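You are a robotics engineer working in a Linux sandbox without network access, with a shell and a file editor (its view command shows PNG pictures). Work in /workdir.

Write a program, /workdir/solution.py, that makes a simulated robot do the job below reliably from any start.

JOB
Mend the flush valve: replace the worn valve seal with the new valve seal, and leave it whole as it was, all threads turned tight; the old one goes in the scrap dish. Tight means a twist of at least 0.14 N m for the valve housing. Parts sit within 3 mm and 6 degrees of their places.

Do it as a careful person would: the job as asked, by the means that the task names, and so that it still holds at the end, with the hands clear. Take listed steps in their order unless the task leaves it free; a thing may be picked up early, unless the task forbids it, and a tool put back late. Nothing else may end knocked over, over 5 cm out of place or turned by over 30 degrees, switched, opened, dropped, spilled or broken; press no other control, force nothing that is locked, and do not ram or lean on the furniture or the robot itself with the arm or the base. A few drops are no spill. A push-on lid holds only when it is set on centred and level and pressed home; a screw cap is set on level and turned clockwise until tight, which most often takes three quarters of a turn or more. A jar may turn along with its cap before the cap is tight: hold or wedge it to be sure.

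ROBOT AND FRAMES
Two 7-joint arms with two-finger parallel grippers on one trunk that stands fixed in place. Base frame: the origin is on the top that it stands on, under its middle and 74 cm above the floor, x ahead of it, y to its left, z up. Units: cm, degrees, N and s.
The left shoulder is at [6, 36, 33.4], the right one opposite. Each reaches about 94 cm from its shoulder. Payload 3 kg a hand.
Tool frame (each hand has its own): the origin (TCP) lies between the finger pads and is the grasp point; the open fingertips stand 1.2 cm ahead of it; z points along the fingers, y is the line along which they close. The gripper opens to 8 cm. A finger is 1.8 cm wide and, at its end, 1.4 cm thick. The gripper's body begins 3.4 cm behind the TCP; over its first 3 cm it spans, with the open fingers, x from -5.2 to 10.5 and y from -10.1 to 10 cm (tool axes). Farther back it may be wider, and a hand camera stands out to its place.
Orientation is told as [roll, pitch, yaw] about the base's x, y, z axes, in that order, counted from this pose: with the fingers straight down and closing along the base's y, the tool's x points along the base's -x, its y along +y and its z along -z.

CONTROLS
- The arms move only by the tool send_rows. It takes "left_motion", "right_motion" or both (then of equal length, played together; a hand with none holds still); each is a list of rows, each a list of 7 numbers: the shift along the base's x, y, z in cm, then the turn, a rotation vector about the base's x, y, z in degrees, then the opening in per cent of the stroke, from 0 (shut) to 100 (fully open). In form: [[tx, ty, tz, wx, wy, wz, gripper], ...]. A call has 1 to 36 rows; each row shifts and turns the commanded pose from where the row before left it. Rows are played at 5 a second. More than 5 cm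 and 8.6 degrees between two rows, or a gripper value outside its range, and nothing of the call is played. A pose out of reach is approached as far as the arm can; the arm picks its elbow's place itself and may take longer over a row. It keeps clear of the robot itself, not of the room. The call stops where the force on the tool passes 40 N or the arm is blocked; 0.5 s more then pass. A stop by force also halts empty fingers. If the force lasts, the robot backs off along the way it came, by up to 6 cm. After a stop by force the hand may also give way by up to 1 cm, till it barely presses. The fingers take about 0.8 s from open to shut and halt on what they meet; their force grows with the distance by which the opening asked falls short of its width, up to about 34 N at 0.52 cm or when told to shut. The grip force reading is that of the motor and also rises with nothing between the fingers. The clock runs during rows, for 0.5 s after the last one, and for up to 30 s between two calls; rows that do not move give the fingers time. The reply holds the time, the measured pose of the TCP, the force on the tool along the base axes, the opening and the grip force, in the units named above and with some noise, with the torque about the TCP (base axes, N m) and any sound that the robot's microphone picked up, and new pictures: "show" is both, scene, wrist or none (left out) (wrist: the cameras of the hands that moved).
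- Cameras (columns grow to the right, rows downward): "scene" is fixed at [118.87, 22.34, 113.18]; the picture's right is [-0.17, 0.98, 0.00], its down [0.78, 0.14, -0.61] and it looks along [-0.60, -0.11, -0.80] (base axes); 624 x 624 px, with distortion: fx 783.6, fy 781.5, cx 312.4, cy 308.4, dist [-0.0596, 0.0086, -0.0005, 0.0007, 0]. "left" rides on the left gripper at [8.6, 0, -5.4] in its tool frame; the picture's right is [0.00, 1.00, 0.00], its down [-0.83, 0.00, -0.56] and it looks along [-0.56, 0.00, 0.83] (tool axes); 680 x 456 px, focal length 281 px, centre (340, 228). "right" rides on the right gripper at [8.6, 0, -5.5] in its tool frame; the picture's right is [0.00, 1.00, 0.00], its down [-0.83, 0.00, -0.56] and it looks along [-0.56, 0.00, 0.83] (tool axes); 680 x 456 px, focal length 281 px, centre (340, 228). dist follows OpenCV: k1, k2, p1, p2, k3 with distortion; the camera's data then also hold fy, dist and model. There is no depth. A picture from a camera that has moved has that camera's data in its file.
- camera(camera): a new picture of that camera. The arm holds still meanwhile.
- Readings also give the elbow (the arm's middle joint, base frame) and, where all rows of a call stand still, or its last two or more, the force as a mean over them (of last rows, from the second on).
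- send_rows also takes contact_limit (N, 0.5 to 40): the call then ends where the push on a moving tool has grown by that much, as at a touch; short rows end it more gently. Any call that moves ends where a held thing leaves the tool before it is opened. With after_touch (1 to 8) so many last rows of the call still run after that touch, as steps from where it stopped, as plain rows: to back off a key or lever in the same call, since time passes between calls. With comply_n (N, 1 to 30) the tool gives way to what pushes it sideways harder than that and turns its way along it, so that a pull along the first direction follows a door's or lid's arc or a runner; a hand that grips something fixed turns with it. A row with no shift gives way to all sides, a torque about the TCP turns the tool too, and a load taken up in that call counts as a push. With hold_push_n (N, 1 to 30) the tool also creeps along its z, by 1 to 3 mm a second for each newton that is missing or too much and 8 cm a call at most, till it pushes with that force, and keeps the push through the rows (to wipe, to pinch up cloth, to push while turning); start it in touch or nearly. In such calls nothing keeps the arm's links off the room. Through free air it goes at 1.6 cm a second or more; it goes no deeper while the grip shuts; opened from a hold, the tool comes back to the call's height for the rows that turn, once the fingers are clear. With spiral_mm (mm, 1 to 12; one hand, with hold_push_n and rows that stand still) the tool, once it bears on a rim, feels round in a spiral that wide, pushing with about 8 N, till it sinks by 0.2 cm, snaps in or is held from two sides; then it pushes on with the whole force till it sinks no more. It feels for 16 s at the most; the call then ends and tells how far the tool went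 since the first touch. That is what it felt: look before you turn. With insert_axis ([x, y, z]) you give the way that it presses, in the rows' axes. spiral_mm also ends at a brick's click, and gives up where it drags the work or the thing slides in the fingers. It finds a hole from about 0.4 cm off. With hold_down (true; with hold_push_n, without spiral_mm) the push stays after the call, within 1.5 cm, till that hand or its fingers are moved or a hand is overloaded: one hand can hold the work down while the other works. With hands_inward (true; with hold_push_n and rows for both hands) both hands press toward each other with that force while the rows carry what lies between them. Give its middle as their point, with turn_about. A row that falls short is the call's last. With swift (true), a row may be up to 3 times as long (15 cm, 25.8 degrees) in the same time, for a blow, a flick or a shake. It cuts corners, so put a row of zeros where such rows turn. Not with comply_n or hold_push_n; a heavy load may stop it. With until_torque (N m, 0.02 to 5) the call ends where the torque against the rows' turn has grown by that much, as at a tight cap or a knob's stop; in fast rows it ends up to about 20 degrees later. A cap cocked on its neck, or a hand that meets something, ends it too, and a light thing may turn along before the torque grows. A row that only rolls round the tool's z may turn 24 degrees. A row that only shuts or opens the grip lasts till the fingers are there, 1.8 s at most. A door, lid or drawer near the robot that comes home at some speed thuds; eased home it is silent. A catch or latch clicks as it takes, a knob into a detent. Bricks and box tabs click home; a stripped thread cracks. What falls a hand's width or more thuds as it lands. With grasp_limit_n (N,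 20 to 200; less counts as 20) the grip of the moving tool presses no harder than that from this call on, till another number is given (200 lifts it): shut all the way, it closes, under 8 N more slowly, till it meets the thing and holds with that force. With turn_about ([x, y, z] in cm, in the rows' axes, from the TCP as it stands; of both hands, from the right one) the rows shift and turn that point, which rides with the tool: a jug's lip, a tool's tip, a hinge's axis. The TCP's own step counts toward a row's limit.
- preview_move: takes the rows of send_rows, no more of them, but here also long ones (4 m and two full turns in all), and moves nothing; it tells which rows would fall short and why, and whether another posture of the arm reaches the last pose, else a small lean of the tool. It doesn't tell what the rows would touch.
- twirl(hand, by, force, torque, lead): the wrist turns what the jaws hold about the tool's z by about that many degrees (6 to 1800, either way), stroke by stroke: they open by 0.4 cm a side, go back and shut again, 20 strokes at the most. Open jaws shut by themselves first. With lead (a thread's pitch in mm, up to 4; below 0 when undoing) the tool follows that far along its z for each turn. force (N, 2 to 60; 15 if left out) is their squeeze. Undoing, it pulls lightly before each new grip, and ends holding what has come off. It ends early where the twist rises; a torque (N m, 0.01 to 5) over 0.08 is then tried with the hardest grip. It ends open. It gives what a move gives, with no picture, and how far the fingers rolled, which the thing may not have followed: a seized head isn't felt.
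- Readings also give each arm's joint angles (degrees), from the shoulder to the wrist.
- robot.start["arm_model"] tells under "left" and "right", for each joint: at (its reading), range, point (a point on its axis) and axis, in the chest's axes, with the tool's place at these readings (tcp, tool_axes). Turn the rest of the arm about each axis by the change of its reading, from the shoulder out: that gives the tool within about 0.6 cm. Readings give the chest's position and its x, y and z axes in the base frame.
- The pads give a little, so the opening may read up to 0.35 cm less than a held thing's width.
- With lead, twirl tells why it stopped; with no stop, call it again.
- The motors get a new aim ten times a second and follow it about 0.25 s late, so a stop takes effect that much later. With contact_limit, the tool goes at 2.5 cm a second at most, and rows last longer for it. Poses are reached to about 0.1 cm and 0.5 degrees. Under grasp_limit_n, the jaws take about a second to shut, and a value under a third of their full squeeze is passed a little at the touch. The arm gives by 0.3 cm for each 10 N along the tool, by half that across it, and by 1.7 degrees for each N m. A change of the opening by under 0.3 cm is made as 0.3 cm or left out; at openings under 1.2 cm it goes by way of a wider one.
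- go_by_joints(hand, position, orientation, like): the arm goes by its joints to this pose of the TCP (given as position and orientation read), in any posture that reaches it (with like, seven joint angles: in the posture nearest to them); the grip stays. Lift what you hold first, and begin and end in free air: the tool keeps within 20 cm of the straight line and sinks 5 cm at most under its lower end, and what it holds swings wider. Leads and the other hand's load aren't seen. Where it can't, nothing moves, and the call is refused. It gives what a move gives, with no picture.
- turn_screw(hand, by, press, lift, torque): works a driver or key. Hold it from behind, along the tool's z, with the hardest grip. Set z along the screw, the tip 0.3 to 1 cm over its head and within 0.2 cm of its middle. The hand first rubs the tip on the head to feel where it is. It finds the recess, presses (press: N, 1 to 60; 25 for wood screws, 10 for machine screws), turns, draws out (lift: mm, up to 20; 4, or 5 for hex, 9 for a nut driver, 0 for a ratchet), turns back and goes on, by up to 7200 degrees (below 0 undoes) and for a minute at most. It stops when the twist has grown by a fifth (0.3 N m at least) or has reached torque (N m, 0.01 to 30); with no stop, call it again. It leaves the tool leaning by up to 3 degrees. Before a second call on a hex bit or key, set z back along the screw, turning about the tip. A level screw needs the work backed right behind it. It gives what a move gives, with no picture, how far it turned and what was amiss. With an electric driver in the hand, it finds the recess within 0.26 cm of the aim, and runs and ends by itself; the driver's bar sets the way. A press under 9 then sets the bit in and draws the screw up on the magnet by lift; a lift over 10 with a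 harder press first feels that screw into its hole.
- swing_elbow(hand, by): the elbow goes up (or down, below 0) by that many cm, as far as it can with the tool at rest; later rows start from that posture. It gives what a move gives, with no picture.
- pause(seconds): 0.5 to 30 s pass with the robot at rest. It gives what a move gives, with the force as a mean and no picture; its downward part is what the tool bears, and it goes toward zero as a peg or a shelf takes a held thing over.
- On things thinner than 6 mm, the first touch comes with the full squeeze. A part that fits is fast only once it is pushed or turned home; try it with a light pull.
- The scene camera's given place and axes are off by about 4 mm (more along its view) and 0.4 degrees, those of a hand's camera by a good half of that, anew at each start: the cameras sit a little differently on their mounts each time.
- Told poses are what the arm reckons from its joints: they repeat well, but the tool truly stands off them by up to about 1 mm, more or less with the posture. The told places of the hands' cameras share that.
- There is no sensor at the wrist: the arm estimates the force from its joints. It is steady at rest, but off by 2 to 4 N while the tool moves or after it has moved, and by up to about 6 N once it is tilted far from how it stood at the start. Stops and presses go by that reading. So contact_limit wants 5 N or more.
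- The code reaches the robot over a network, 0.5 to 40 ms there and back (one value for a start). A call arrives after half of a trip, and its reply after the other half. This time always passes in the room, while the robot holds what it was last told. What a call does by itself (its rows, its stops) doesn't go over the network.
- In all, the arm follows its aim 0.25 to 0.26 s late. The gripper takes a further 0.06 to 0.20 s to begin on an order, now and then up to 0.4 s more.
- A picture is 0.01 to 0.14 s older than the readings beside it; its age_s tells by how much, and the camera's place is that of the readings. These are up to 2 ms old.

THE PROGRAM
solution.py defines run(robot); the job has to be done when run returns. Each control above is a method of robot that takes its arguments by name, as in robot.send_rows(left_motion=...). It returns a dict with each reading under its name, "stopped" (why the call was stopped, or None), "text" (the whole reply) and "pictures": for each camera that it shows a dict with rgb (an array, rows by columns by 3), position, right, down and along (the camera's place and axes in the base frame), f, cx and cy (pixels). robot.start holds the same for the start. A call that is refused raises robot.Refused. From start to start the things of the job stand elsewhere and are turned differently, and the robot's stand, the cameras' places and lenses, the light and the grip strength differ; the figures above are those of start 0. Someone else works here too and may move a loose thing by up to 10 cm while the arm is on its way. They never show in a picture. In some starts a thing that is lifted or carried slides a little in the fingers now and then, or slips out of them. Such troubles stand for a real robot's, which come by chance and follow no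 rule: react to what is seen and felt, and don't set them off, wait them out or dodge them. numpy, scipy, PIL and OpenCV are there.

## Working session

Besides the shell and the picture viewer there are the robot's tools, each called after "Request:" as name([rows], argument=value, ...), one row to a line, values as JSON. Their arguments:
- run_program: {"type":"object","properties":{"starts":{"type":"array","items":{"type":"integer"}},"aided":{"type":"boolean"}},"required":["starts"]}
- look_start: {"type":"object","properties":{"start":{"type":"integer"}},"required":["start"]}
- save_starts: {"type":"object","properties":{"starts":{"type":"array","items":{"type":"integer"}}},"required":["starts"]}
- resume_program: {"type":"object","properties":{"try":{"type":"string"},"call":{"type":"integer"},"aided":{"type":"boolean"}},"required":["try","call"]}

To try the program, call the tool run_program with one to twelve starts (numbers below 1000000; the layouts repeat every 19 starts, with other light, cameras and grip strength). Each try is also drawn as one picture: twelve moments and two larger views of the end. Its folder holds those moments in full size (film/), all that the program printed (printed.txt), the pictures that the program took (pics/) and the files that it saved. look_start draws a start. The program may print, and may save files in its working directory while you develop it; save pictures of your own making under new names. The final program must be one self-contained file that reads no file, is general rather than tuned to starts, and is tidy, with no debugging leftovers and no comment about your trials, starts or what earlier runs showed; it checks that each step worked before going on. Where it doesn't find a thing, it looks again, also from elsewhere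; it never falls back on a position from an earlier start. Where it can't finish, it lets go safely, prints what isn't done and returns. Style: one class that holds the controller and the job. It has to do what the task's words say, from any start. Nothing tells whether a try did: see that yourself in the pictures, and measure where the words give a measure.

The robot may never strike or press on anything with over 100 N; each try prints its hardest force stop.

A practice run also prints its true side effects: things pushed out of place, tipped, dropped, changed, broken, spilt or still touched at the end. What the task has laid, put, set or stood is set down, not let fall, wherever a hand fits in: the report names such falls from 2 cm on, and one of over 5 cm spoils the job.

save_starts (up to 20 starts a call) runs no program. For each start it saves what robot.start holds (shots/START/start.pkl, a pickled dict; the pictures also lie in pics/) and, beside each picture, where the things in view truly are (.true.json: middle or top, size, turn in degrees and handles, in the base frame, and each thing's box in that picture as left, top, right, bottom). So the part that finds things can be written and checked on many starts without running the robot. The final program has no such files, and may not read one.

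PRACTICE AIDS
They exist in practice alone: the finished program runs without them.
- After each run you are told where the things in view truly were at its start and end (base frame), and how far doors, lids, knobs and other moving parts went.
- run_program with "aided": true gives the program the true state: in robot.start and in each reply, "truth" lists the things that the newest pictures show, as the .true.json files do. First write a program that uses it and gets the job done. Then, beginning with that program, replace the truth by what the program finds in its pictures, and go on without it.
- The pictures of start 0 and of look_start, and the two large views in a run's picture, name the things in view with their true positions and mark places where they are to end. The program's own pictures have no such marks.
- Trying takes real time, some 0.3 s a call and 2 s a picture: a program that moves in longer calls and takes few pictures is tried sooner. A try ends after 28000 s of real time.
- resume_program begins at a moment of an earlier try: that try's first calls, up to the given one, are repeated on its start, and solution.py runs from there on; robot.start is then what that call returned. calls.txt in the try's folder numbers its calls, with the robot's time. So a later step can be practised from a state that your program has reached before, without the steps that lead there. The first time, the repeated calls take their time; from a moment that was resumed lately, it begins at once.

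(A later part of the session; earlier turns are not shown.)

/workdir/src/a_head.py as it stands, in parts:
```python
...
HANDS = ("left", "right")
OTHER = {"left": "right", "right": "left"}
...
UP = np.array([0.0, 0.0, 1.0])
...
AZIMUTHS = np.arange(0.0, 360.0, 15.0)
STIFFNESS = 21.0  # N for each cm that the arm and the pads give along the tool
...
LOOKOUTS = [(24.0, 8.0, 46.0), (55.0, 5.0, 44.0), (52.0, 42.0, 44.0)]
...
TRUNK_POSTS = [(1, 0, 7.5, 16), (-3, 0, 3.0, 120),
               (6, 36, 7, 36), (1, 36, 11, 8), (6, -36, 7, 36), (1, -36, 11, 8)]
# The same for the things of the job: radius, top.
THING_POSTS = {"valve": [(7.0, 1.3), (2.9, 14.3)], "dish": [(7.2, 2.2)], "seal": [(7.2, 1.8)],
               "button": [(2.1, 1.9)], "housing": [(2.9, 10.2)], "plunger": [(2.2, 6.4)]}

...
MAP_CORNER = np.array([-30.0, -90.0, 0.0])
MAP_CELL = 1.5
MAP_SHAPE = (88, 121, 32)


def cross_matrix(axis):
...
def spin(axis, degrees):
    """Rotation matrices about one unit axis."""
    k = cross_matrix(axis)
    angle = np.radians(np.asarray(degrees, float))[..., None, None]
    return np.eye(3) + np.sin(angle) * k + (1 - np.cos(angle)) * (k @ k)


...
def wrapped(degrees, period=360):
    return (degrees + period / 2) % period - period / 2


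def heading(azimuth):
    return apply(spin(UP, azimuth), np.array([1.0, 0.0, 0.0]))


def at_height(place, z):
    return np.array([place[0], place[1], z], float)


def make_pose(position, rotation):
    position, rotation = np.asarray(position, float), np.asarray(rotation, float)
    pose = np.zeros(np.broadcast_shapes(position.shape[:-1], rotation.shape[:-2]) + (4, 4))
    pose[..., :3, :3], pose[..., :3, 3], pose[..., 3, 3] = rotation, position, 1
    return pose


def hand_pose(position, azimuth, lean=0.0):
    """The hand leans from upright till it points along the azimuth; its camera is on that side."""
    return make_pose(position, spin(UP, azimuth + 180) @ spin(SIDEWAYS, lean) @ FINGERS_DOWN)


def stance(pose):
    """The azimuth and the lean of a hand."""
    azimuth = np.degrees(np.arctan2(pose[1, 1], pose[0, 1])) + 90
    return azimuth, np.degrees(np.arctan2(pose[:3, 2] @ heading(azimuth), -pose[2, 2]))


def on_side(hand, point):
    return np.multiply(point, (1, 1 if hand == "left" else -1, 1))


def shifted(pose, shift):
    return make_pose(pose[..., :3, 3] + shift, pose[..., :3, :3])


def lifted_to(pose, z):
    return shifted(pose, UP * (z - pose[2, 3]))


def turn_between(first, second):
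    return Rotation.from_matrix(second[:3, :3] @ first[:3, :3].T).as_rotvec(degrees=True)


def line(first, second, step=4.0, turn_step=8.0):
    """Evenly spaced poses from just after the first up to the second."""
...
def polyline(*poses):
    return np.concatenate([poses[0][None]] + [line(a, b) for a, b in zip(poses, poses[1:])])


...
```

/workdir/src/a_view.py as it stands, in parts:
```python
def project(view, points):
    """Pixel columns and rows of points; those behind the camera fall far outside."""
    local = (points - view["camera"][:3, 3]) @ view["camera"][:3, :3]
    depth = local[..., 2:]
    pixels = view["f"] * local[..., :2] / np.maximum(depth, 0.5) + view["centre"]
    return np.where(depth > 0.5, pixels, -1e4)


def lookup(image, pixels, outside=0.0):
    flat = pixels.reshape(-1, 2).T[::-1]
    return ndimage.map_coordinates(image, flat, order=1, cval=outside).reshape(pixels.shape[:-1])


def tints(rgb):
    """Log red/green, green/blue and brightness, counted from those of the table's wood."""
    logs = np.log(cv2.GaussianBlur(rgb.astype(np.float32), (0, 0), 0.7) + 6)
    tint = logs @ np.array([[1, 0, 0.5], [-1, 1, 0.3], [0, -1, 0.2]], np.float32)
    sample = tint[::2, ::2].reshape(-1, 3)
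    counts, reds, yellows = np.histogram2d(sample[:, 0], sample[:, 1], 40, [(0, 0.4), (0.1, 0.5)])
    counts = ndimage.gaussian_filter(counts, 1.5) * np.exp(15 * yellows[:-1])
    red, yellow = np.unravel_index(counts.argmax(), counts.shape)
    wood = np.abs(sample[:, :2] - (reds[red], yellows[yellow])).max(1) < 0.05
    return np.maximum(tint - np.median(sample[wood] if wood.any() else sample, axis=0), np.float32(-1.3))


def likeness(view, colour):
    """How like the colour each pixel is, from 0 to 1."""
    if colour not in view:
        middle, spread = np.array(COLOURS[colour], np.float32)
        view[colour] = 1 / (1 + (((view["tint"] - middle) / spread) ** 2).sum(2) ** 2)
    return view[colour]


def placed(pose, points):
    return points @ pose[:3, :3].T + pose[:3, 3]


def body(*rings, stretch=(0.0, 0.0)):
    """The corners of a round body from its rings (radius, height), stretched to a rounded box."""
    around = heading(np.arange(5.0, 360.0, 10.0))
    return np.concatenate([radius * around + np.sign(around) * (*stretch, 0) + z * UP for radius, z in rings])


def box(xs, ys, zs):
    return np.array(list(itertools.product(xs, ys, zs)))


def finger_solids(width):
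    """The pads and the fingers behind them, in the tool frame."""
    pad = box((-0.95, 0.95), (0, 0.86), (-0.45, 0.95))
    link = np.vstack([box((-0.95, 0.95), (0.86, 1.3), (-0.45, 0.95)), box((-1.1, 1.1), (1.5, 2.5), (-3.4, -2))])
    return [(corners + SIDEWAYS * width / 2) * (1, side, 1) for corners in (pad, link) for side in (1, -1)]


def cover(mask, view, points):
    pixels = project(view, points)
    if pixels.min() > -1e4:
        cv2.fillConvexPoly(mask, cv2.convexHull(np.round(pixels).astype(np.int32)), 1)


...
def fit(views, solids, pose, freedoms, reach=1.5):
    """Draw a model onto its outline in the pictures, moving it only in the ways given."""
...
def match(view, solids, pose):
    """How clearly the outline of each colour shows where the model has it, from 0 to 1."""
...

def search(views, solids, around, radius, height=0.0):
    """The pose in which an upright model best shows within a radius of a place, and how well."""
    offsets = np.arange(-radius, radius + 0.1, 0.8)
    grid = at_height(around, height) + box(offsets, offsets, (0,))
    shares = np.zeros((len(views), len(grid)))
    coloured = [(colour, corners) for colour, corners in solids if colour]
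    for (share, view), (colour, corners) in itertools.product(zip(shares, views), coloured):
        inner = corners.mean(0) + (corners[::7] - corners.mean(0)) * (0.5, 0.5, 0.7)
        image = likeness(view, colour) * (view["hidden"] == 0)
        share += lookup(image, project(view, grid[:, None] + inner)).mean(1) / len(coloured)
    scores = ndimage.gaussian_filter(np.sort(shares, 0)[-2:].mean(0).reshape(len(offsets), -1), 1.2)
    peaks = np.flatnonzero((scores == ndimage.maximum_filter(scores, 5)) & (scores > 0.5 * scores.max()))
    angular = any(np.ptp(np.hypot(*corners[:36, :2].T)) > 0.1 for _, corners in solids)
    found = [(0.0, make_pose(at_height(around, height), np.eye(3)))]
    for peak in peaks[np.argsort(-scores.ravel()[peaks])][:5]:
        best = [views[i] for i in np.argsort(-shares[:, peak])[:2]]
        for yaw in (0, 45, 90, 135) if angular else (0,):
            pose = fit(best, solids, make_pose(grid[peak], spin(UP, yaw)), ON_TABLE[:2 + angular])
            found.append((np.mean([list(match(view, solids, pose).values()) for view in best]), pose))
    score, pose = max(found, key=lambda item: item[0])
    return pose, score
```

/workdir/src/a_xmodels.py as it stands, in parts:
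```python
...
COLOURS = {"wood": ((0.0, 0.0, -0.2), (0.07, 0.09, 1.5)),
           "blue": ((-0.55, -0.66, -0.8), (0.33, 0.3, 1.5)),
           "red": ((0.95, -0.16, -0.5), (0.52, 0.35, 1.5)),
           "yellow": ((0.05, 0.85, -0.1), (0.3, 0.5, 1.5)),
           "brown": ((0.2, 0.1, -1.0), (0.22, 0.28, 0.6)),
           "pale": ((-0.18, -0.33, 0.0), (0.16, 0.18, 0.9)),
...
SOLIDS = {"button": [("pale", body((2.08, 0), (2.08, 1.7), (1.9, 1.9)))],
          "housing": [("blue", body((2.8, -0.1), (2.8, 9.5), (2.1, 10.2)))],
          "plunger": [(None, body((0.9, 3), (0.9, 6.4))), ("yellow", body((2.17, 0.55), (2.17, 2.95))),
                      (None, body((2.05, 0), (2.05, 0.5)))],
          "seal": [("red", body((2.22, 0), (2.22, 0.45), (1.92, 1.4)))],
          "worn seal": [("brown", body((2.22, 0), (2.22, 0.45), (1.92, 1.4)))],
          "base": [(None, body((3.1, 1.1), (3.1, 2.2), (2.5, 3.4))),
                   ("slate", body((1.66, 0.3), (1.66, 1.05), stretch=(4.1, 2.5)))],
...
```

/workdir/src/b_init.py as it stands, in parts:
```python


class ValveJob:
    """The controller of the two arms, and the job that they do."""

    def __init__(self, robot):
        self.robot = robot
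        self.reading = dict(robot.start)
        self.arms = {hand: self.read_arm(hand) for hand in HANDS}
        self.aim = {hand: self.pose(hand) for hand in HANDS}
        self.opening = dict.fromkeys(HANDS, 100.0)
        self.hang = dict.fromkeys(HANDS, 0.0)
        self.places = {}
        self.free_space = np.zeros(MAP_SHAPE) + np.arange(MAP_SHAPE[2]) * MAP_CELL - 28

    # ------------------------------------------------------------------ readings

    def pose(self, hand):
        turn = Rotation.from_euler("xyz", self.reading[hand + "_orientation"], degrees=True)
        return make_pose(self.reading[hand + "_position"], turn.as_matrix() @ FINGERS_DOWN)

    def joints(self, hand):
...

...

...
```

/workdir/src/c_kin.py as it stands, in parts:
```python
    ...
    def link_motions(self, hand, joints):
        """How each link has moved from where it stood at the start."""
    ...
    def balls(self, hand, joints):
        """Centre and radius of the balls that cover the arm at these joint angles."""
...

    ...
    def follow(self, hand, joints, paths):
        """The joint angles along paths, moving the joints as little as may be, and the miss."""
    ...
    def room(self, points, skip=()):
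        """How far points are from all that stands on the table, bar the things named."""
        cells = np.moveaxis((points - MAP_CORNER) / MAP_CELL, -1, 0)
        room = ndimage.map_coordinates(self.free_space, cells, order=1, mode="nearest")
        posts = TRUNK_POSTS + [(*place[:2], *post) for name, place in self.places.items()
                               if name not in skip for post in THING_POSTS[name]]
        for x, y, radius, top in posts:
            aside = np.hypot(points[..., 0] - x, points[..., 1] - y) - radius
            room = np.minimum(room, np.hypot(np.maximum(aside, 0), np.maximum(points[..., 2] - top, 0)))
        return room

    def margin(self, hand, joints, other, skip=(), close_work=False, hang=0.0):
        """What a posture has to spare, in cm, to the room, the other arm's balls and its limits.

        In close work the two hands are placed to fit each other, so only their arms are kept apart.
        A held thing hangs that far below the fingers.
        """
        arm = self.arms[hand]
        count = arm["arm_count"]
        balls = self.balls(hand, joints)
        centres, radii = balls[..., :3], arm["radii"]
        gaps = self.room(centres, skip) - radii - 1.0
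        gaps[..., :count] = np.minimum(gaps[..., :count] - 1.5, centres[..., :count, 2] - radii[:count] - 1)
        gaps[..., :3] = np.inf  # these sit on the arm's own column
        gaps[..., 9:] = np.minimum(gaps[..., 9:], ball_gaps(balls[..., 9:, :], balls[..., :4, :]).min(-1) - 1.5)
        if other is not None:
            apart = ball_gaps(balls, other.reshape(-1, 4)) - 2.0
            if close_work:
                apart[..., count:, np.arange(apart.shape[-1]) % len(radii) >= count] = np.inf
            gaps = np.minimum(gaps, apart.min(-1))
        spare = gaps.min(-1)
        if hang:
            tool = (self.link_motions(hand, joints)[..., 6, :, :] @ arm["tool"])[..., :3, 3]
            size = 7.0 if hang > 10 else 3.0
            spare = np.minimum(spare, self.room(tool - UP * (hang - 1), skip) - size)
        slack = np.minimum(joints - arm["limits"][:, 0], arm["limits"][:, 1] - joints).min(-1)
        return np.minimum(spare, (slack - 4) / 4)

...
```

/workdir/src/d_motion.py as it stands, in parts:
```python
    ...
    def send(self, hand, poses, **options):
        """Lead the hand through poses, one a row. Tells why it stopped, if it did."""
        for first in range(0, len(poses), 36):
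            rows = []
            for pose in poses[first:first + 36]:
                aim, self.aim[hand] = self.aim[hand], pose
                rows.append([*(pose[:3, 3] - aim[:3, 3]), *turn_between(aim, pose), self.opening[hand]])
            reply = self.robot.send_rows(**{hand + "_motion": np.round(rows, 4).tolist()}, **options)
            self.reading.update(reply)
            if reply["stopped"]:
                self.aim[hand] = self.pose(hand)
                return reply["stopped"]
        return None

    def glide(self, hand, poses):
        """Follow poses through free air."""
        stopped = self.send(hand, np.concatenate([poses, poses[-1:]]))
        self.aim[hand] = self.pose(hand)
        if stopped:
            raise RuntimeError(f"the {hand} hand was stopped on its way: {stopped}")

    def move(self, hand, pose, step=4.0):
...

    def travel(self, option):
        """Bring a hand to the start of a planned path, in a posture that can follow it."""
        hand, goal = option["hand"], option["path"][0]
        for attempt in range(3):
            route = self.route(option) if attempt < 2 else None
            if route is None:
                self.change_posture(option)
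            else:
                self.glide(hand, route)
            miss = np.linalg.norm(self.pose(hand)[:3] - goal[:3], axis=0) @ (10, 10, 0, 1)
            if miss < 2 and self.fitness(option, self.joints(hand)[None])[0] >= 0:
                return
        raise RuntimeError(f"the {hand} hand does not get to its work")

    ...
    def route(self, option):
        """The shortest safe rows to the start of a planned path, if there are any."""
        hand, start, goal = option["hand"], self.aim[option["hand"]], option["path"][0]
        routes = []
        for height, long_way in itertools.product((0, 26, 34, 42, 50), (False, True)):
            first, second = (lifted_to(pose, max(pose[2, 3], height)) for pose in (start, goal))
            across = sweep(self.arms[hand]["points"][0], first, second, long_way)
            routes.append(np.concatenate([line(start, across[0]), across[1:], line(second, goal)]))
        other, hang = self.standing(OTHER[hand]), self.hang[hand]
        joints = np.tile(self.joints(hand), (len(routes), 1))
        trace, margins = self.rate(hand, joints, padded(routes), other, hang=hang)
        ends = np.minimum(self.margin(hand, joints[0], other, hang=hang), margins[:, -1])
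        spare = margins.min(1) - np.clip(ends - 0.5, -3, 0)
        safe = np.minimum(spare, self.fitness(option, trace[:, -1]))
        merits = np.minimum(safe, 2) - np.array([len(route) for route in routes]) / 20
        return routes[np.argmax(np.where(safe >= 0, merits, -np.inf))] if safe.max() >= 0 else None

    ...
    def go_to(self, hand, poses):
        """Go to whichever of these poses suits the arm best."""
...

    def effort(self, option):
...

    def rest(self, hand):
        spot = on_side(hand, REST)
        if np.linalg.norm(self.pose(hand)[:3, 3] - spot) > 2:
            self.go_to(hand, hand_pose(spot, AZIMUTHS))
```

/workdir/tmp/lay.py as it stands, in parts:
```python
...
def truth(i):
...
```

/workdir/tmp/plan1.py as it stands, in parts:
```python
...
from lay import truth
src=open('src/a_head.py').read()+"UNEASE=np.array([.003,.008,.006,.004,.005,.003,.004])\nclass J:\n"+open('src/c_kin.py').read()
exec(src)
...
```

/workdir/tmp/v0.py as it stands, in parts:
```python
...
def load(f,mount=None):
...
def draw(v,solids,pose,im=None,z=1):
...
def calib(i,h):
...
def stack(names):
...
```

View /workdir/tmp/m.png

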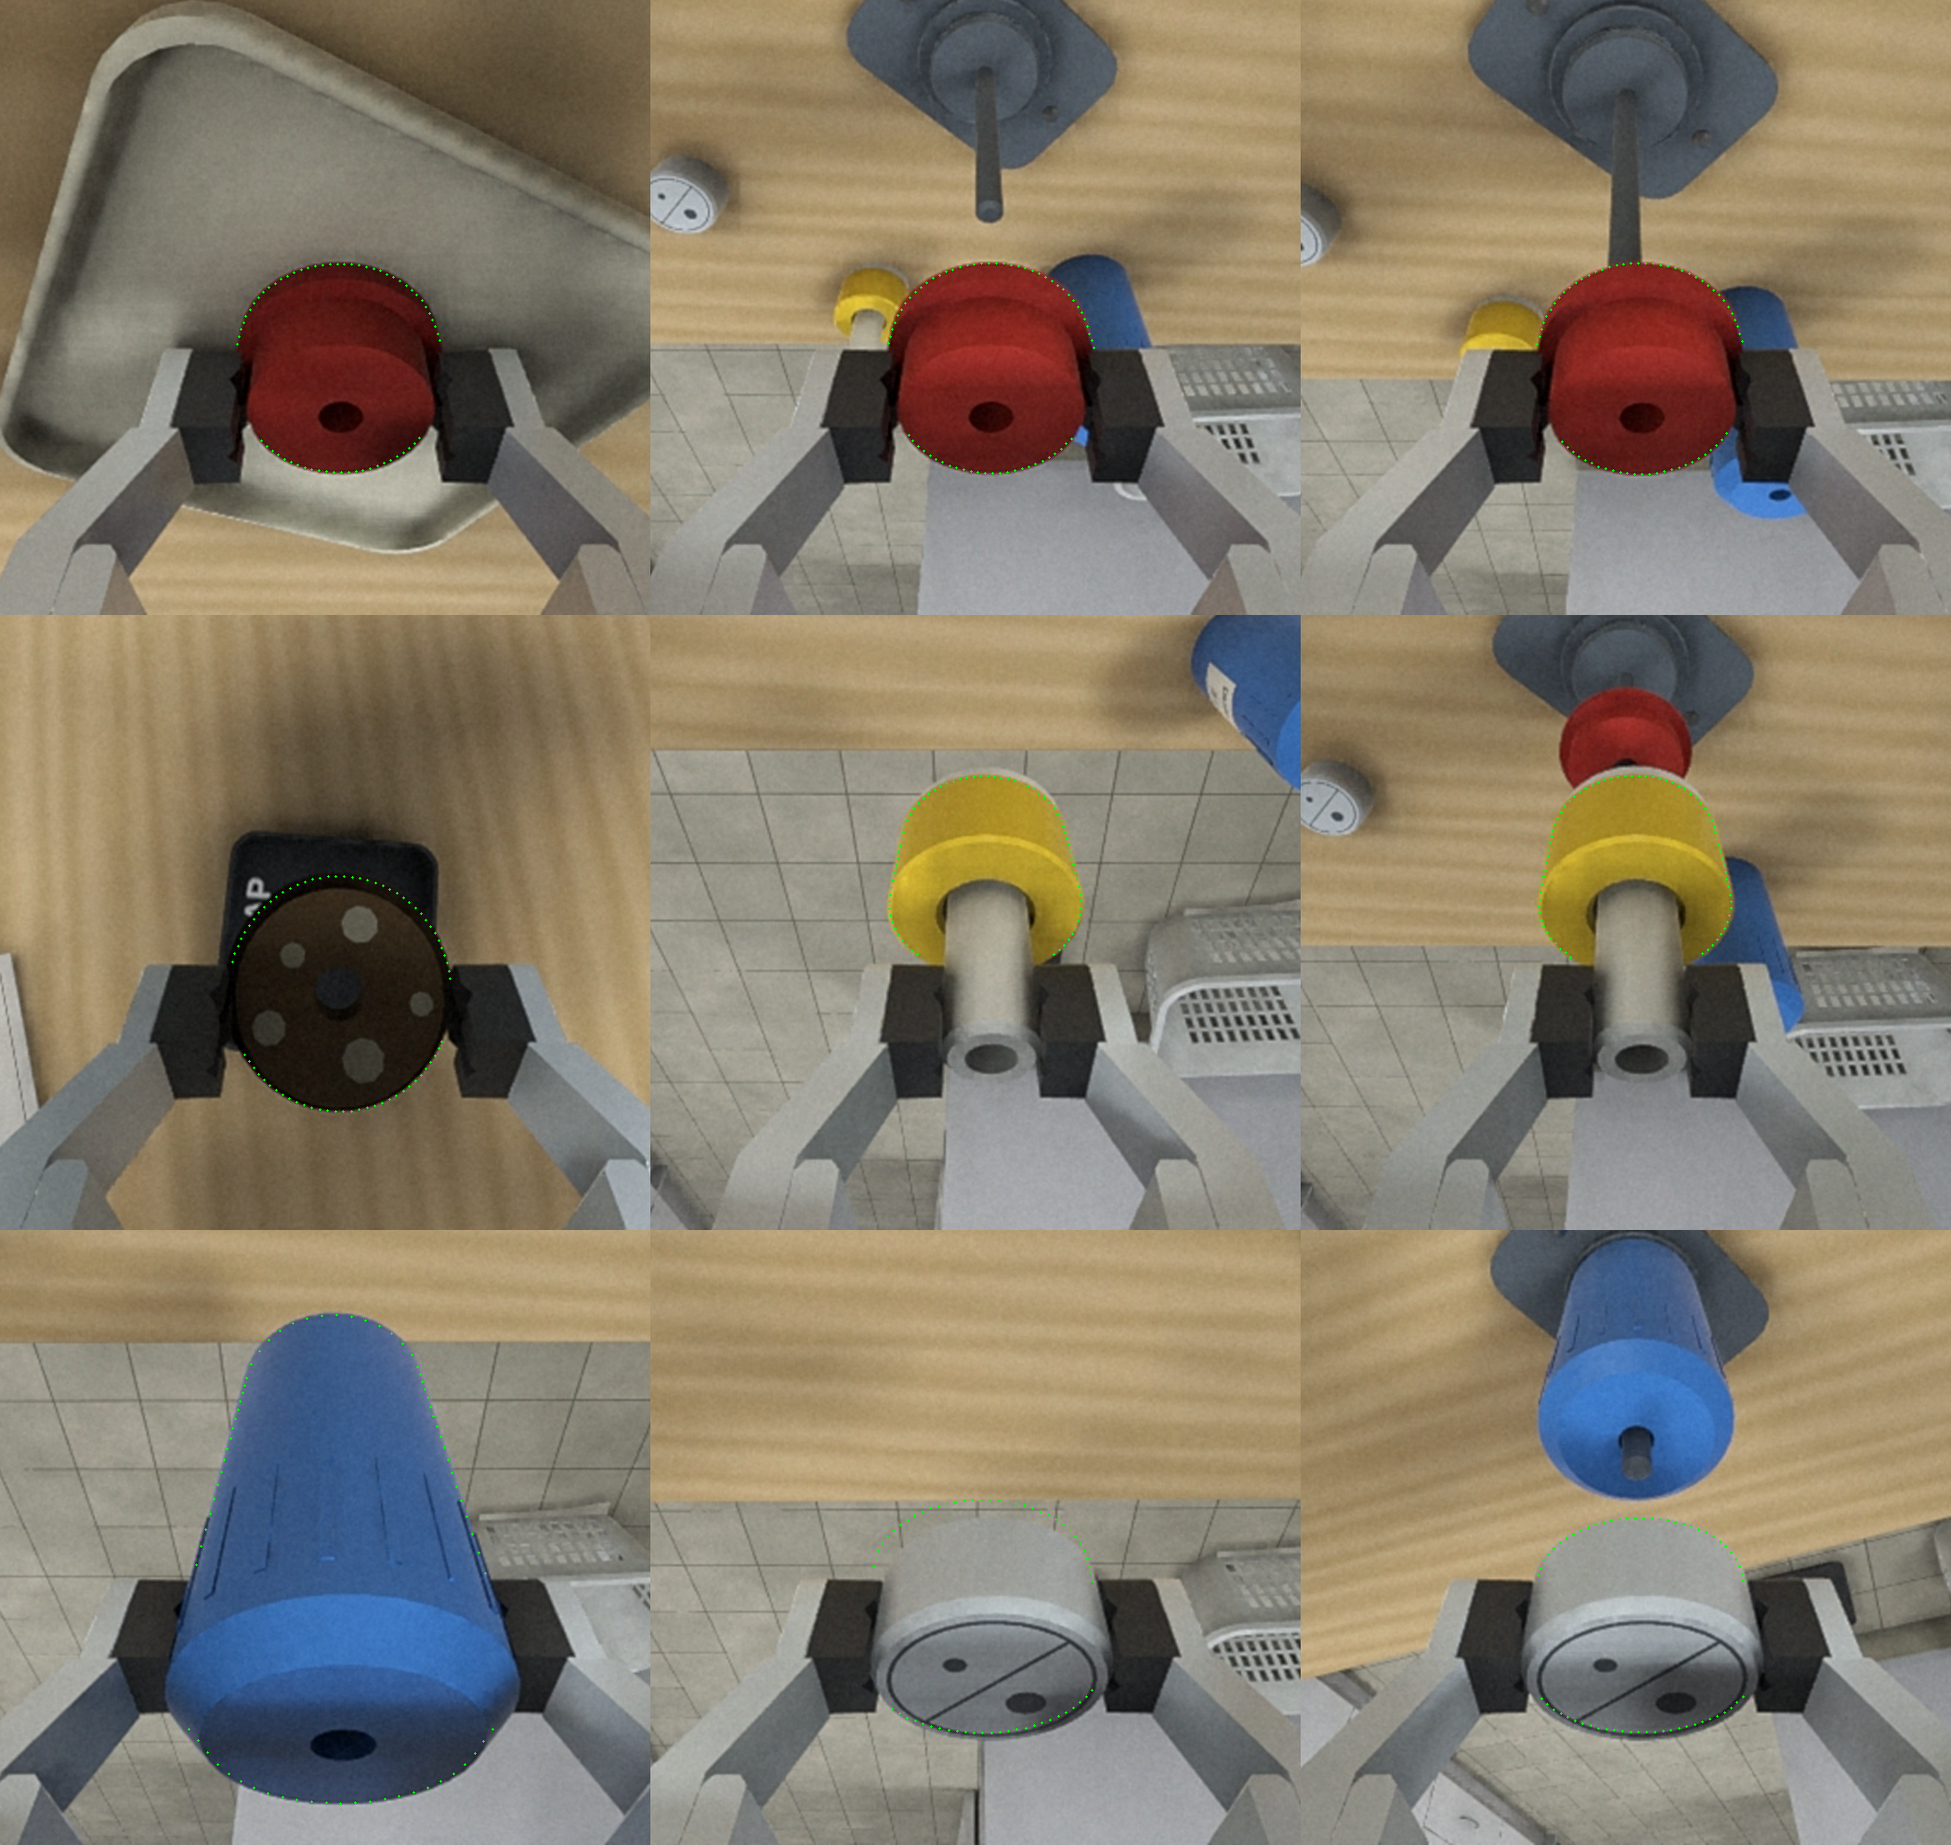

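```bash
cd /workdir; cat > tmp/v8.py <<'E'
exec(open('tmp/v0.py').read())
M={h:calib(16,h) for h in HANDS}
N={'flush button':'button','new valve seal':'seal'}
def get(f,n):
    v=load(f'runs/{f}.pkl',M); t=[t for t in v['p']['truth'] if N.get(t['name'])==n][0]
    H=SOLIDS[n][0][1][:,2].max()
    l=v['tint'][...,2]; l=np.log(cv2.GaussianBlur(v['rgb'].mean(2).astype(np.float32),(0,0),.7)+6)
    v['plain']=1-np.clip(cv2.morphologyEx(l,cv2.MORPH_BLACKHAT,np.ones((9,9),np.uint8))/.35,0,1)
    return v,make_pose(at_height(t['centre'],t['centre'][2]-H/2),spin(UP,stance(v['tool'])[0])),t
ims=[]
for sx,sy in [(1,.84),(1.05,.84),(1,.88),(1.05,.88),(1.1,.84),(.95,.84)]:
  for f in ['011_start16/k10','012_start16/l_35b']:
    v,P,t=get(f,'seal'); S=[('red',SOLIDS['seal'][0][1]*(sx,sy,1))]
    p=fit([v],S,P,np.eye(6)[[0,1]],.6); q=fit([v],S,P,np.eye(6)[[0,1,2]],.6)
    print(sx,sy,P[:3,:3].T@(p-P)[:3,3],match(v,S,p),P[:3,:3].T@(q-P)[:3,3])
  ims.append(draw(v,S,p,z=3)[700:1250,750:1300])
for f in ['q2','q3','q4','q_50b','q_30b','q_10b']:
    v,P,t=get('017_start16/'+f,'button')
    for r in (1.68,1.75):
        S=[('plain',body((r,1.9)))]
        p=fit([v],S,P,np.eye(6)[[0,1,2,4]],.3)
        print(f,r,t['tilt'],P[:3,:3].T@(p-P)[:3,3],P[:3,:3].T@turn_between(P,p),match(v,S,p))
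    ims.append(draw(v,S,p,z=3)[700:1250,750:1300])
cv2.imwrite('tmp/m.png',np.vstack([np.hstack(ims[k:k+4]) for k in (0,4,8)]))
E
python tmp/v8.py
```

```text
1 0.84 [0.1  0.01 0.  ] {'red': np.float32(0.9313562)} [-0.02  0.   -0.11]
1 0.84 [0.2  0.09 0.  ] {'red': np.float32(0.90189517)} [ 0.05  0.08 -0.14]
1.05 0.84 [-0.01  0.01  0.  ] {'red': np.float32(0.624715)} [-0.2   0.   -0.24]
1.05 0.84 [0.08 0.08 0.  ] {'red': np.float32(0.5769193)} [-0.15  0.07 -0.27]
1 0.88 [0.07 0.05 0.  ] {'red': np.float32(0.767254)} [-0.14  0.   -0.2 ]
1 0.88 [0.16 0.11 0.  ] {'red': np.float32(0.7163413)} [-0.07  0.08 -0.23]
1.05 0.88 [-0.06  0.02  0.  ] {'red': np.float32(0.5500243)} [-0.34 -0.01 -0.34]
1.05 0.88 [0.03 0.08 0.  ] {'red': np.float32(0.5261565)} [-0.27  0.07 -0.36]
1.1 0.84 [-0.11  0.01  0.  ] {'red': np.float32(0.5638724)} [-0.39 -0.   -0.37]
1.1 0.84 [-0.03  0.08  0.  ] {'red': np.float32(0.5495045)} [-0.36  0.07 -0.42]
0.95 0.84 [0.16 0.01 0.  ] {'red': np.float32(0.93172264)} [0.18 0.01 0.02]
0.95 0.84 [0.25 0.08 0.  ] {'red': np.float32(0.9220246)} [ 0.24  0.08 -0.01]
q2 1.68 0 [ 0.05  0.07 -0.11] [-0.   -0.43 -0.  ] {'plain': np.float32(0.35989216)}
q2 1.75 0 [-0.31  0.06 -0.31] [ 0.   -0.42 -0.  ] {'plain': np.float32(0.35722494)}
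q3 1.68 0 [ 0.1  -0.01 -0.02] [-0.   -0.31  0.  ] {'plain': np.float32(0.32812664)}
q3 1.75 0 [-0.26 -0.02 -0.22] [-0.   -0.31  0.  ] {'plain': np.float32(0.32665256)}
q4 1.68 0 [ 0.04  0.01 -0.08] [-0.   -0.53 -0.  ] {'plain': np.float32(0.3130417)}
q4 1.75 0 [-0.32  0.   -0.28] [ 0.   -0.53  0.  ] {'plain': np.float32(0.31152385)}
q_50b 1.68 0 [ 0.1   0.05 -0.08] [-0.   -0.32  0.  ] {'plain': np.float32(0.35312214)}
q_50b 1.75 0 [-0.26  0.04 -0.28] [ 0.   -0.32  0.  ] {'plain': np.float32(0.35212606)}
q_30b 1.68 0 [ 0.08  0.04 -0.02] [-0.   -0.26  0.  ] {'plain': np.float32(0.3314726)}
q_30b 1.75 0 [-0.28  0.03 -0.22] [-0.   -0.26  0.  ] {'plain': np.float32(0.3296475)}
q_10b 1.68 0 [ 0.09  0.04 -0.05] [-0.   -0.36  0.  ] {'plain': np.float32(0.35304052)}
q_10b 1.75 0 [-0.27  0.03 -0.25] [ 0.   -0.36 -0.  ] {'plain': np.float32(0.35211864)}
```

View /workdir/tmp/m.png

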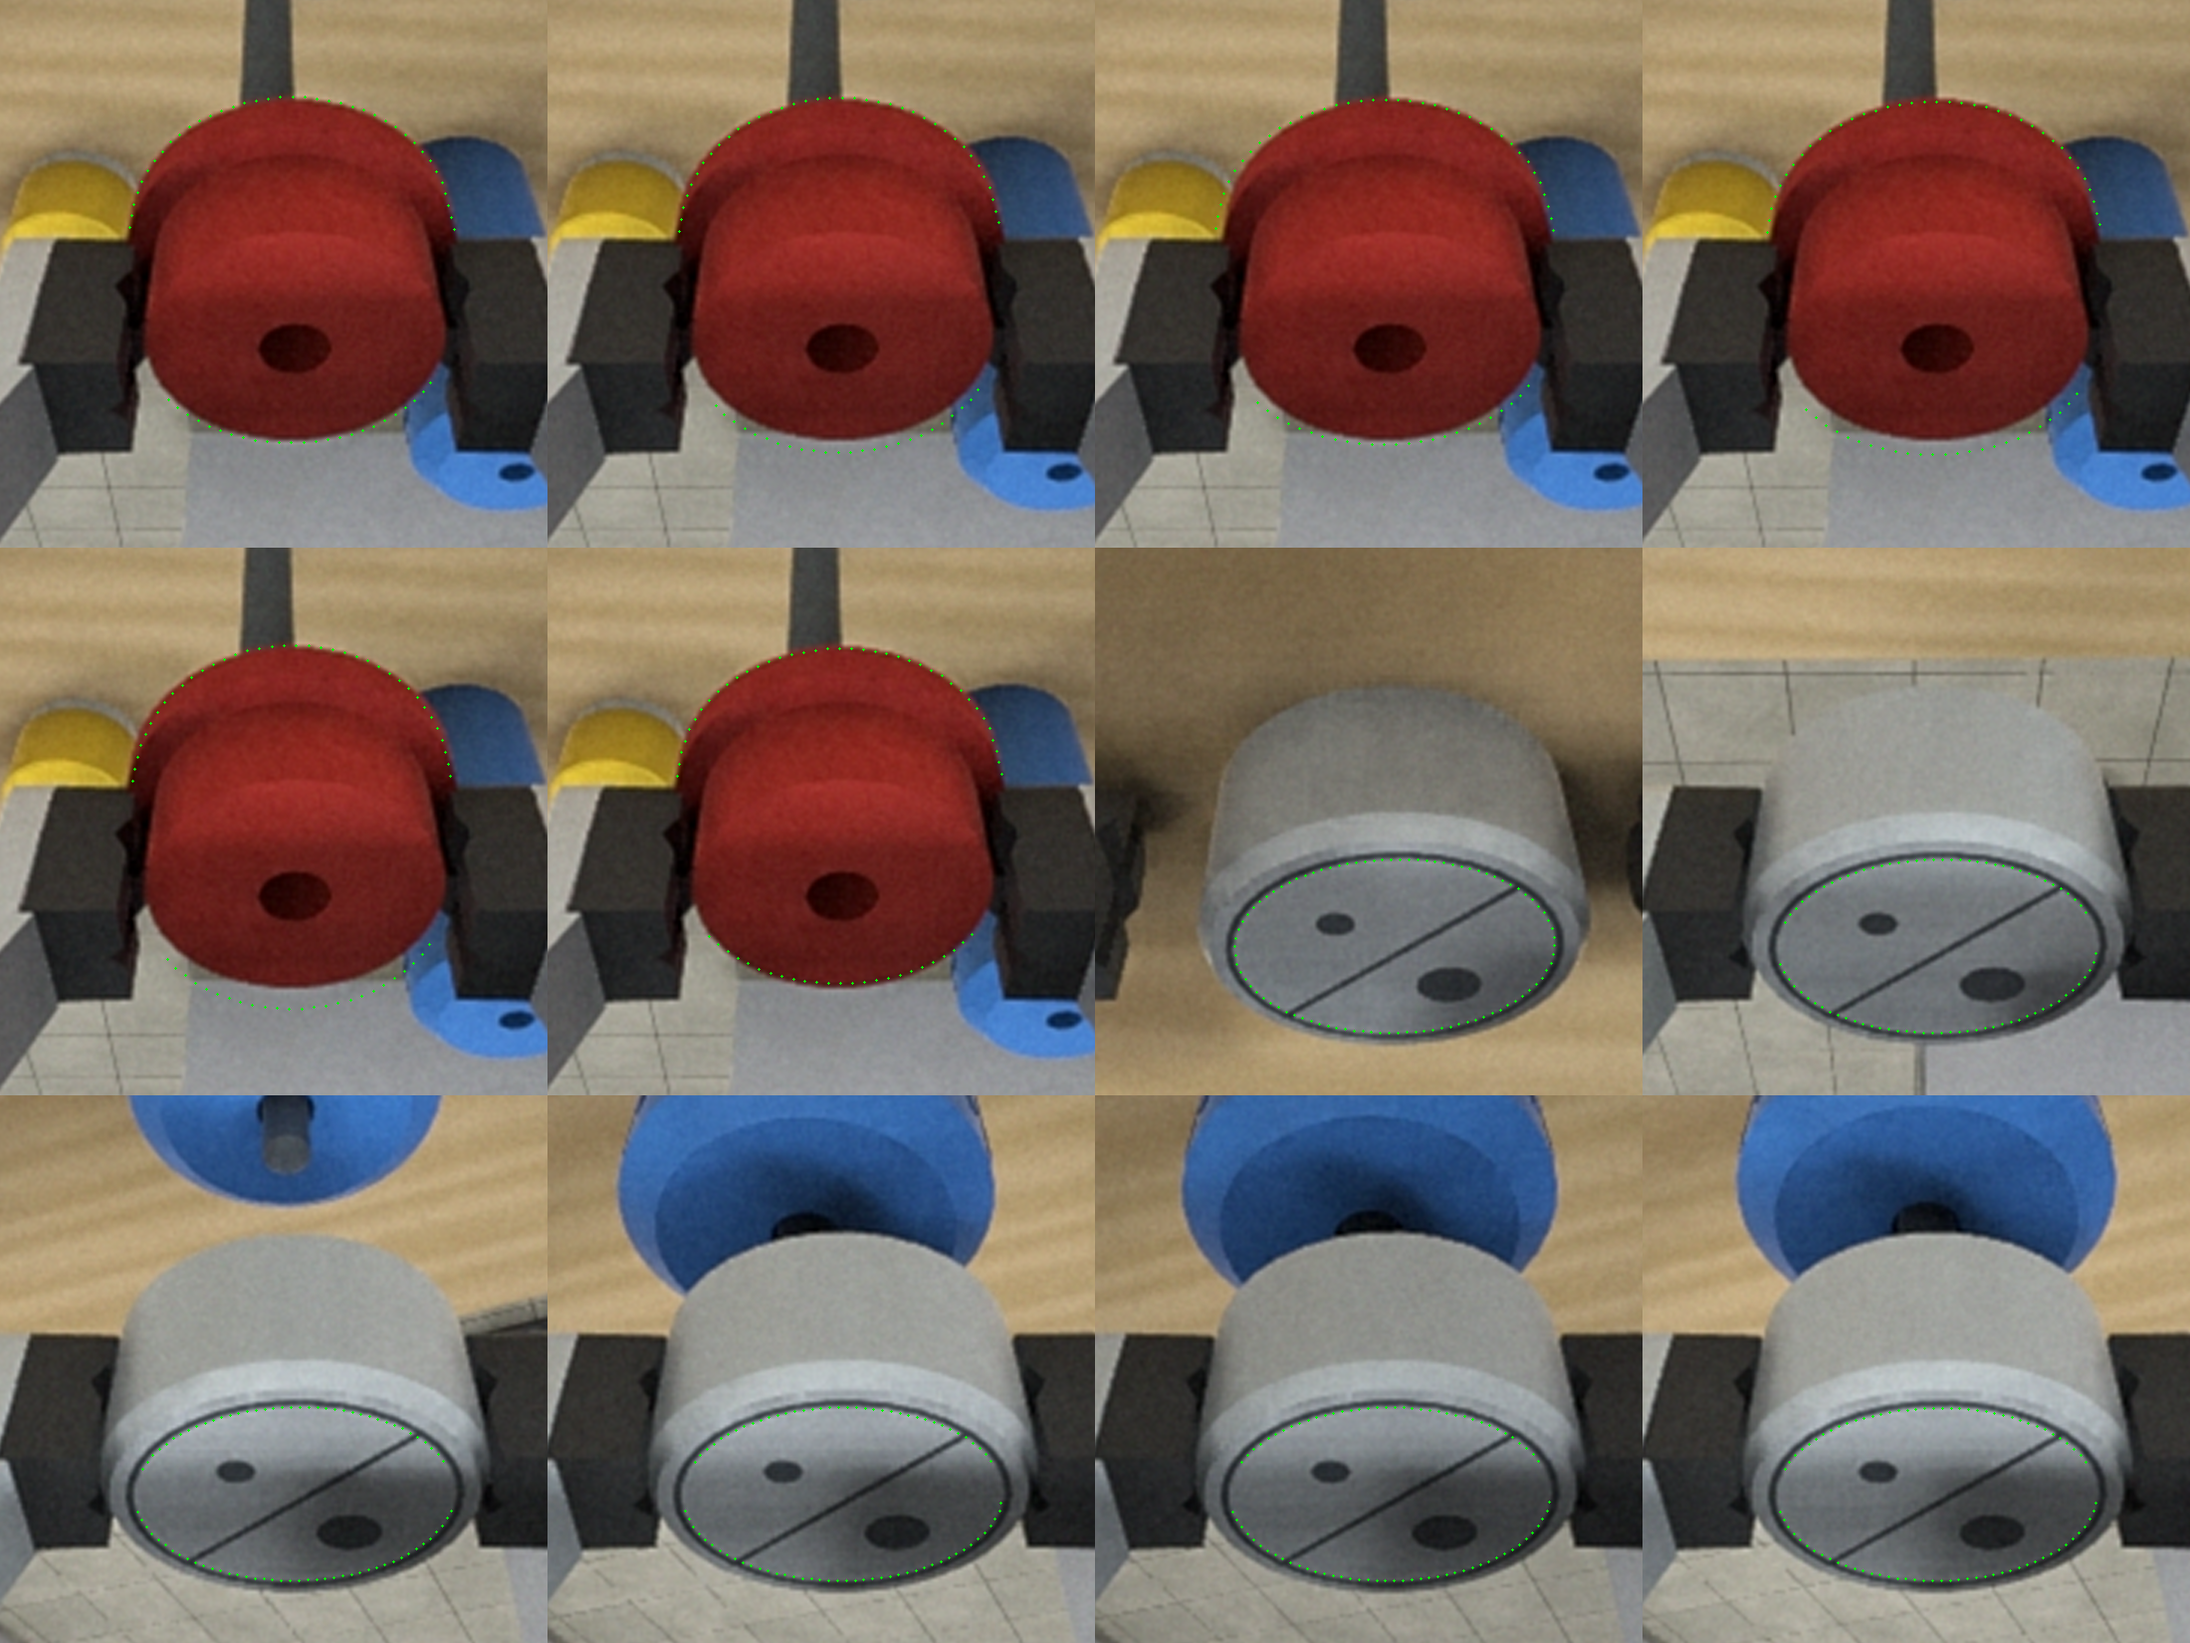

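```bash
cd /workdir; python - <<'E'
s=open('src/a_view.py').read()
s=s.replace("    return np.maximum(tint - np.median(sample[wood] if wood.any() else sample, axis=0), np.float32(-1.3))","    return tint - np.median(sample[wood] if wood.any() else sample, axis=0)")
a=s.index('def likeness'); b=s.index('def placed')
s=s[:a]+'''def likeness(view, colour):
    """How like the colour each pixel is, from 0 to 1; "plain" is all but thin dark lines."""
    if colour not in view and colour == "plain":
        lines = cv2.morphologyEx(view["tint"][..., 2], cv2.MORPH_BLACKHAT, np.ones((9, 9), np.uint8))
        view[colour] = 1 - np.minimum(lines / 0.35, 1)
    elif colour not in view:
        middle, spread = np.array(COLOURS[colour], np.float32)
        view[colour] = 1 / (1 + (((np.maximum(view["tint"], -1.3) - middle) / spread) ** 2).sum(2) ** 2)
    return view[colour]


'''+s[b:]
s=s.replace('''def search(views''','''def clearness(views, solids, pose):
    return np.mean([list(match(view, solids, pose).values()) for view in views])


def search(views''')
s=s.replace("found.append((np.mean([list(match(view, solids, pose).values()) for view in best]), pose))","found.append((clearness(best, solids, pose), pose))")
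open('src/a_view.py','w').write(s)

s=open('src/a_xmodels.py').read()
s=s.replace('''"base": [(None, body((3.1, 1.1)''','''"base": [(None, body((0.4, 3.4), (0.4, 13.8))), (None, body((3.1, 1.1)''')
a=s.index('SEATS = ')
s=s[:a]+'''# Heights of the parts' feet in the whole valve, top part first, and of the tip of its rod.
SEATS = {"button": 12.4, "housing": 2.2, "plunger": 4.8, "worn seal": 3.4, "seal": 3.4, "base": 0.0}
ROD_TIP = 13.8
TRAY_FLOOR = 0.4
# How things are held: height of the grip over the foot, their width, and their own height.
GRIPS = {"button": (1.45, 4.1, 1.9), "housing": (9.2, 5.55, 10.2), "plunger": (6.1, 1.75, 6.4),
         "seal": (1.45, 4.0, 1.4), "worn seal": (1.5, 4.25, 1.4),
         "valve": (11.4, 5.55, 14.3), "base": (12.3, 0.75, 13.8)}
ON_TABLE = np.eye(6)[[0, 1, 5]]
IN_HAND = np.eye(6)[[0, 1, 2, 4]]


def grip_pose(name, foot, azimuth, lean=0.0):
    """Where the hand grips a thing that stands at this place."""
    short = 0.7 * np.sin(np.radians(lean))
    return hand_pose(foot + UP * GRIPS[name][0] - short * heading(azimuth), azimuth, lean)


def holder_poses(place, azimuth, height):
    """A level hand that holds the valve at this height: above and behind it, behind it, and on it."""
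    behind = at_height(place, height) - 12 * heading(azimuth)
    points = at_height(behind, 22), behind, at_height(place, height) - 0.4 * heading(azimuth)
    return hand_pose(np.array(points), azimuth, 90)


def down_to(pose, height):
    """The path straight down to a pose from this far above it."""
    return polyline(shifted(pose, UP * height), pose)


def yaw_of(pose):
    return np.degrees(np.arctan2(pose[1, 0], pose[0, 0]))


def turned(pose, degrees):
    """The pose turned about the upright through its own origin."""
    return make_pose(pose[:3, 3], spin(UP, degrees) @ pose[:3, :3])
'''
open('src/a_xmodels.py','w').write(s)

s=open('src/a_head.py').read()
s=s.replace('''THING_POSTS = {"valve": [(7.0, 1.3), (2.9, 14.3)], "dish": [(7.2, 2.2)], "seal": [(7.2, 1.8)],
               "button": [(2.1, 1.9)], "housing": [(2.9, 10.2)], "plunger": [(2.2, 6.4)]}''','''THING_POSTS = {"valve": [(6.6, 1.1), (2.9, 14.3)], "dish": [(7.2, 2.2)], "tray": [(7.2, 1.1)],
               "seal": [(2.2, 1.8)], "worn seal": [(2.2, 1.8)], "button": [(2.1, 1.9)],
               "housing": [(2.9, 10.2)], "plunger": [(2.2, 6.4)]}''')
open('src/a_head.py','w').write(s)

s=open('src/c_kin.py').read()
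s=s.replace('''        posts = TRUNK_POSTS + [(*place[:2], *post) for name, place in self.places.items()''','''        posts = TRUNK_POSTS + [(*pose[:2, 3], *post) for name, pose in self.things.items()''')
s=s.replace("close_work=False, hang=0.0):","close_work=False):").replace("        A held thing hangs that far below the fingers.\n","")
s=s.replace('''        if hang:
            tool = (self.link_motions(hand, joints)[..., 6, :, :] @ arm["tool"])[..., :3, 3]
            size = 7.0 if hang > 10 else 3.0
            spare = np.minimum(spare, self.room(tool - UP * (hang - 1), skip) - size)
''','''        if self.loads[hand]:
            load = self.loads[hand]
            foot = (self.link_motions(hand, joints)[..., 6, :, :] @ arm["tool"] @ load["grip"])[..., :3, 3]
            spare = np.minimum(spare, self.room(foot + UP, skip) - THING_POSTS[load["name"]][0][0] - 1)
''')
open('src/c_kin.py','w').write(s)

s=open('src/d_motion.py').read()
s=s.replace("other, hang = self.standing(OTHER[hand]), self.hang[hand]","other = self.standing(OTHER[hand])").replace(", hang=hang","")
s=s.replace('''            self.reading.update(reply)
            if reply["stopped"]:
                self.aim[hand] = self.pose(hand)
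''','''            self.reading.update(reply)
            self.heard += "".join(reply["text"].split("heard:")[1:])
            if reply["stopped"]:
                self.aim[hand] = self.pose(hand)
''')
s=s.replace('''        stopped = self.send(hand, np.concatenate([poses, poses[-1:]]))
        self.aim[hand] = self.pose(hand)
''','''        stopped = self.send(hand, np.concatenate([poses, poses[-1:]]), **options)
        self.aim[hand] = self.pose(hand)
        self.idle_force[hand] = self.reading[hand + "_force"][2]
''').replace("def glide(self, hand, poses):","def glide(self, hand, poses, **options):")
s=s.replace('''    def travel(self, option):''','''    def creep(self, hand, pose):
        """Move where things are close, and give up at a touch."""
        self.glide(hand, line(self.aim[hand], pose, 0.45), contact_limit=8)

    def feel(self, hand, pose, limit, step=0.15):
        """Move slowly until the push grows by the limit; tells whether it did."""
        stopped = self.send(hand, line(self.aim[hand], pose, step), contact_limit=limit)
        if stopped and "force" not in stopped:
            raise RuntimeError(f"the {hand} hand was stopped at its work: {stopped}")
        return bool(stopped)

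    def nudge(self, hand, rise, step=0.25):
        """Shift the aim up or down while in touch, and let the hand come to rest."""
        goal = shifted(self.aim[hand], UP * rise)
        stopped = self.send(hand, np.concatenate([line(self.aim[hand], goal, step), [goal] * 2]))
        if stopped:
            raise RuntimeError(f"the {hand} hand was stopped at its work: {stopped}")

    def push(self, hand):
        return self.reading[hand + "_force"][2] - self.idle_force[hand]

    def bear(self, hand, force):
        """Press down with this force; with none, ease off whatever the hand pushes or pulls."""
        for _ in range(3):
            if abs(force - self.push(hand)) < 2.5:
                break
            self.nudge(hand, (self.push(hand) - force) / STIFFNESS)

    def jaws(self, hand, width):
        self.opening[hand] = min(100.0, width / 0.08)
        self.send(hand, self.aim[hand][None].repeat(2, 0))

    def travel(self, option):''')
s=s.replace('''            self.go_to(hand, hand_pose(spot, AZIMUTHS))
''','''            self.go_to(hand, hand_pose(spot, AZIMUTHS))
        self.resting[hand] = self.standing(hand)
''')
open('src/d_motion.py','w').write(s)

s=open('src/b_init.py').read()
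s=s.replace('''        self.hang = dict.fromkeys(HANDS, 0.0)
        self.places = {}
        self.free_space = np.zeros(MAP_SHAPE) + np.arange(MAP_SHAPE[2]) * MAP_CELL - 28
''','''        self.idle_force = dict.fromkeys(HANDS, 0.0)
        self.mounts = dict.fromkeys(HANDS, np.eye(4))  # how each camera sits off its told place
        self.loads = dict.fromkeys(HANDS)  # what each hand carries, and how
        self.resting = dict.fromkeys(HANDS)  # the balls of each arm where it waits
        self.heard = ""
        self.free_space = np.zeros(MAP_SHAPE) + np.arange(MAP_SHAPE[2]) * MAP_CELL - TALLEST
        self.inland = None  # how far each cell of the table top is from its edge
        self.things = {}  # poses of what stands loose on the table
        self.stack = {name: z for name, z in SEATS.items() if name != "seal"}  # what is on the valve
        self.home = None  # where the valve is to be left
        self.button_yaw = 0.0  # how the button is turned on the valve
        self.screwed = THREAD  # how far the housing is turned on
''')
open('src/b_init.py','w').write(s)
s=open('src/a_head.py').read()
s=s.replace('''MAP_SHAPE = (88, 121, 32)
''','''MAP_SHAPE = (88, 121, 32)
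TALLEST = 28.0  # taken as the height of whatever cannot be seen over
''')
open('src/a_head.py','w').write(s)
s=open('src/a_xmodels.py').read()
s=s.replace('''TRAY_FLOOR = 0.4
''','''TRAY_FLOOR = 0.4
THREAD = 720.0  # degrees from where the housing catches to where it is tight
STROKE = 96.0
''')
open('src/a_xmodels.py','w').write(s)
E
cat > src/e_see.py <<'E'

    # ------------------------------------------------------------------ seeing

    def snap(self, hand):
        """A view from the hand's camera, with a mask of what its fingers hide."""
        reply = self.robot.camera(camera=hand)
        self.reading.update(reply)
        picture, tool = reply["pictures"][hand], self.pose(hand)
        told = make_pose(picture["position"], np.transpose([picture[k] for k in ("right", "down", "along")]))
        on_hand = np.linalg.inv(tool) @ told
        view = dict(hand=hand, tool=tool, on_hand=on_hand, camera=tool @ self.mounts[hand] @ on_hand,
                    f=picture["f"], centre=np.array([picture["cx"], picture["cy"]]),
                    rgb=picture["rgb"], tint=tints(picture["rgb"]),
                    hidden=np.zeros(picture["rgb"].shape[:2], np.uint8))
        for corners in finger_solids(self.width(hand)):
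            cover(view["hidden"], view, placed(tool, corners))
        view["hidden"] = cv2.dilate(view["hidden"], np.ones((3, 3), np.uint8))
        return view

    def calibrate(self, hand, views):
        """Find how the camera truly sits from its finger pads, which stay dark in every view."""
        grey = np.max([view["rgb"].mean(2) for view in views], 0)
        bench = dict(views[0], camera=views[0]["on_hand"], hidden=0 * views[0]["hidden"])
        pads, half = finger_solids(self.width(hand))[:2], self.width(hand) / 2 + 0.2
        dark = lookup(grey, project(bench, np.mean(pads, 1))).mean()
        bench["pad"] = np.clip((dark + 70 - grey) / 50, 0, 1)
        solids = [(None, box((-1, 1), (-half, half), (-0.6, 1.3)))] + [("pad", pad) for pad in pads]
        freedoms = np.vstack([np.eye(6)[:3], np.append(np.zeros(3), bench["camera"][:3, 2])])
        pose = fit([bench], solids, np.eye(4), freedoms, 0.4)
        if clearness([bench], solids, pose) > 0.5:
            self.mounts[hand] = np.linalg.inv(pose)
        for view in views:
            view["camera"] = view["tool"] @ self.mounts[hand] @ view["on_hand"]

    def chart(self, views):
        """Map the table: space is free wherever a camera has seen bare wood through it."""
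        cells = np.moveaxis(np.indices(MAP_SHAPE), 0, -1) * MAP_CELL + MAP_CORNER
        clear = np.zeros(MAP_SHAPE, bool)
        for view in views:
            wood = ndimage.distance_transform_edt(cv2.medianBlur(likeness(view, "wood"), 5) > 0.5)
            depth = (cells - view["camera"][:3, 3]) @ view["camera"][:3, 2]
            clear |= lookup(wood, project(view, cells)) * depth / view["f"] > 0.7
        patches, _ = ndimage.label(clear[..., 0])
        bare = clear[..., 0] & (np.bincount(patches.ravel())[patches] > 40)
        table = np.zeros(bare.shape, np.uint8)
        cv2.fillConvexPoly(table, cv2.convexHull(cv2.findNonZero(bare.astype(np.uint8))), 1)
        self.inland = ndimage.distance_transform_edt(np.pad(table, 1))[1:-1, 1:-1] * MAP_CELL
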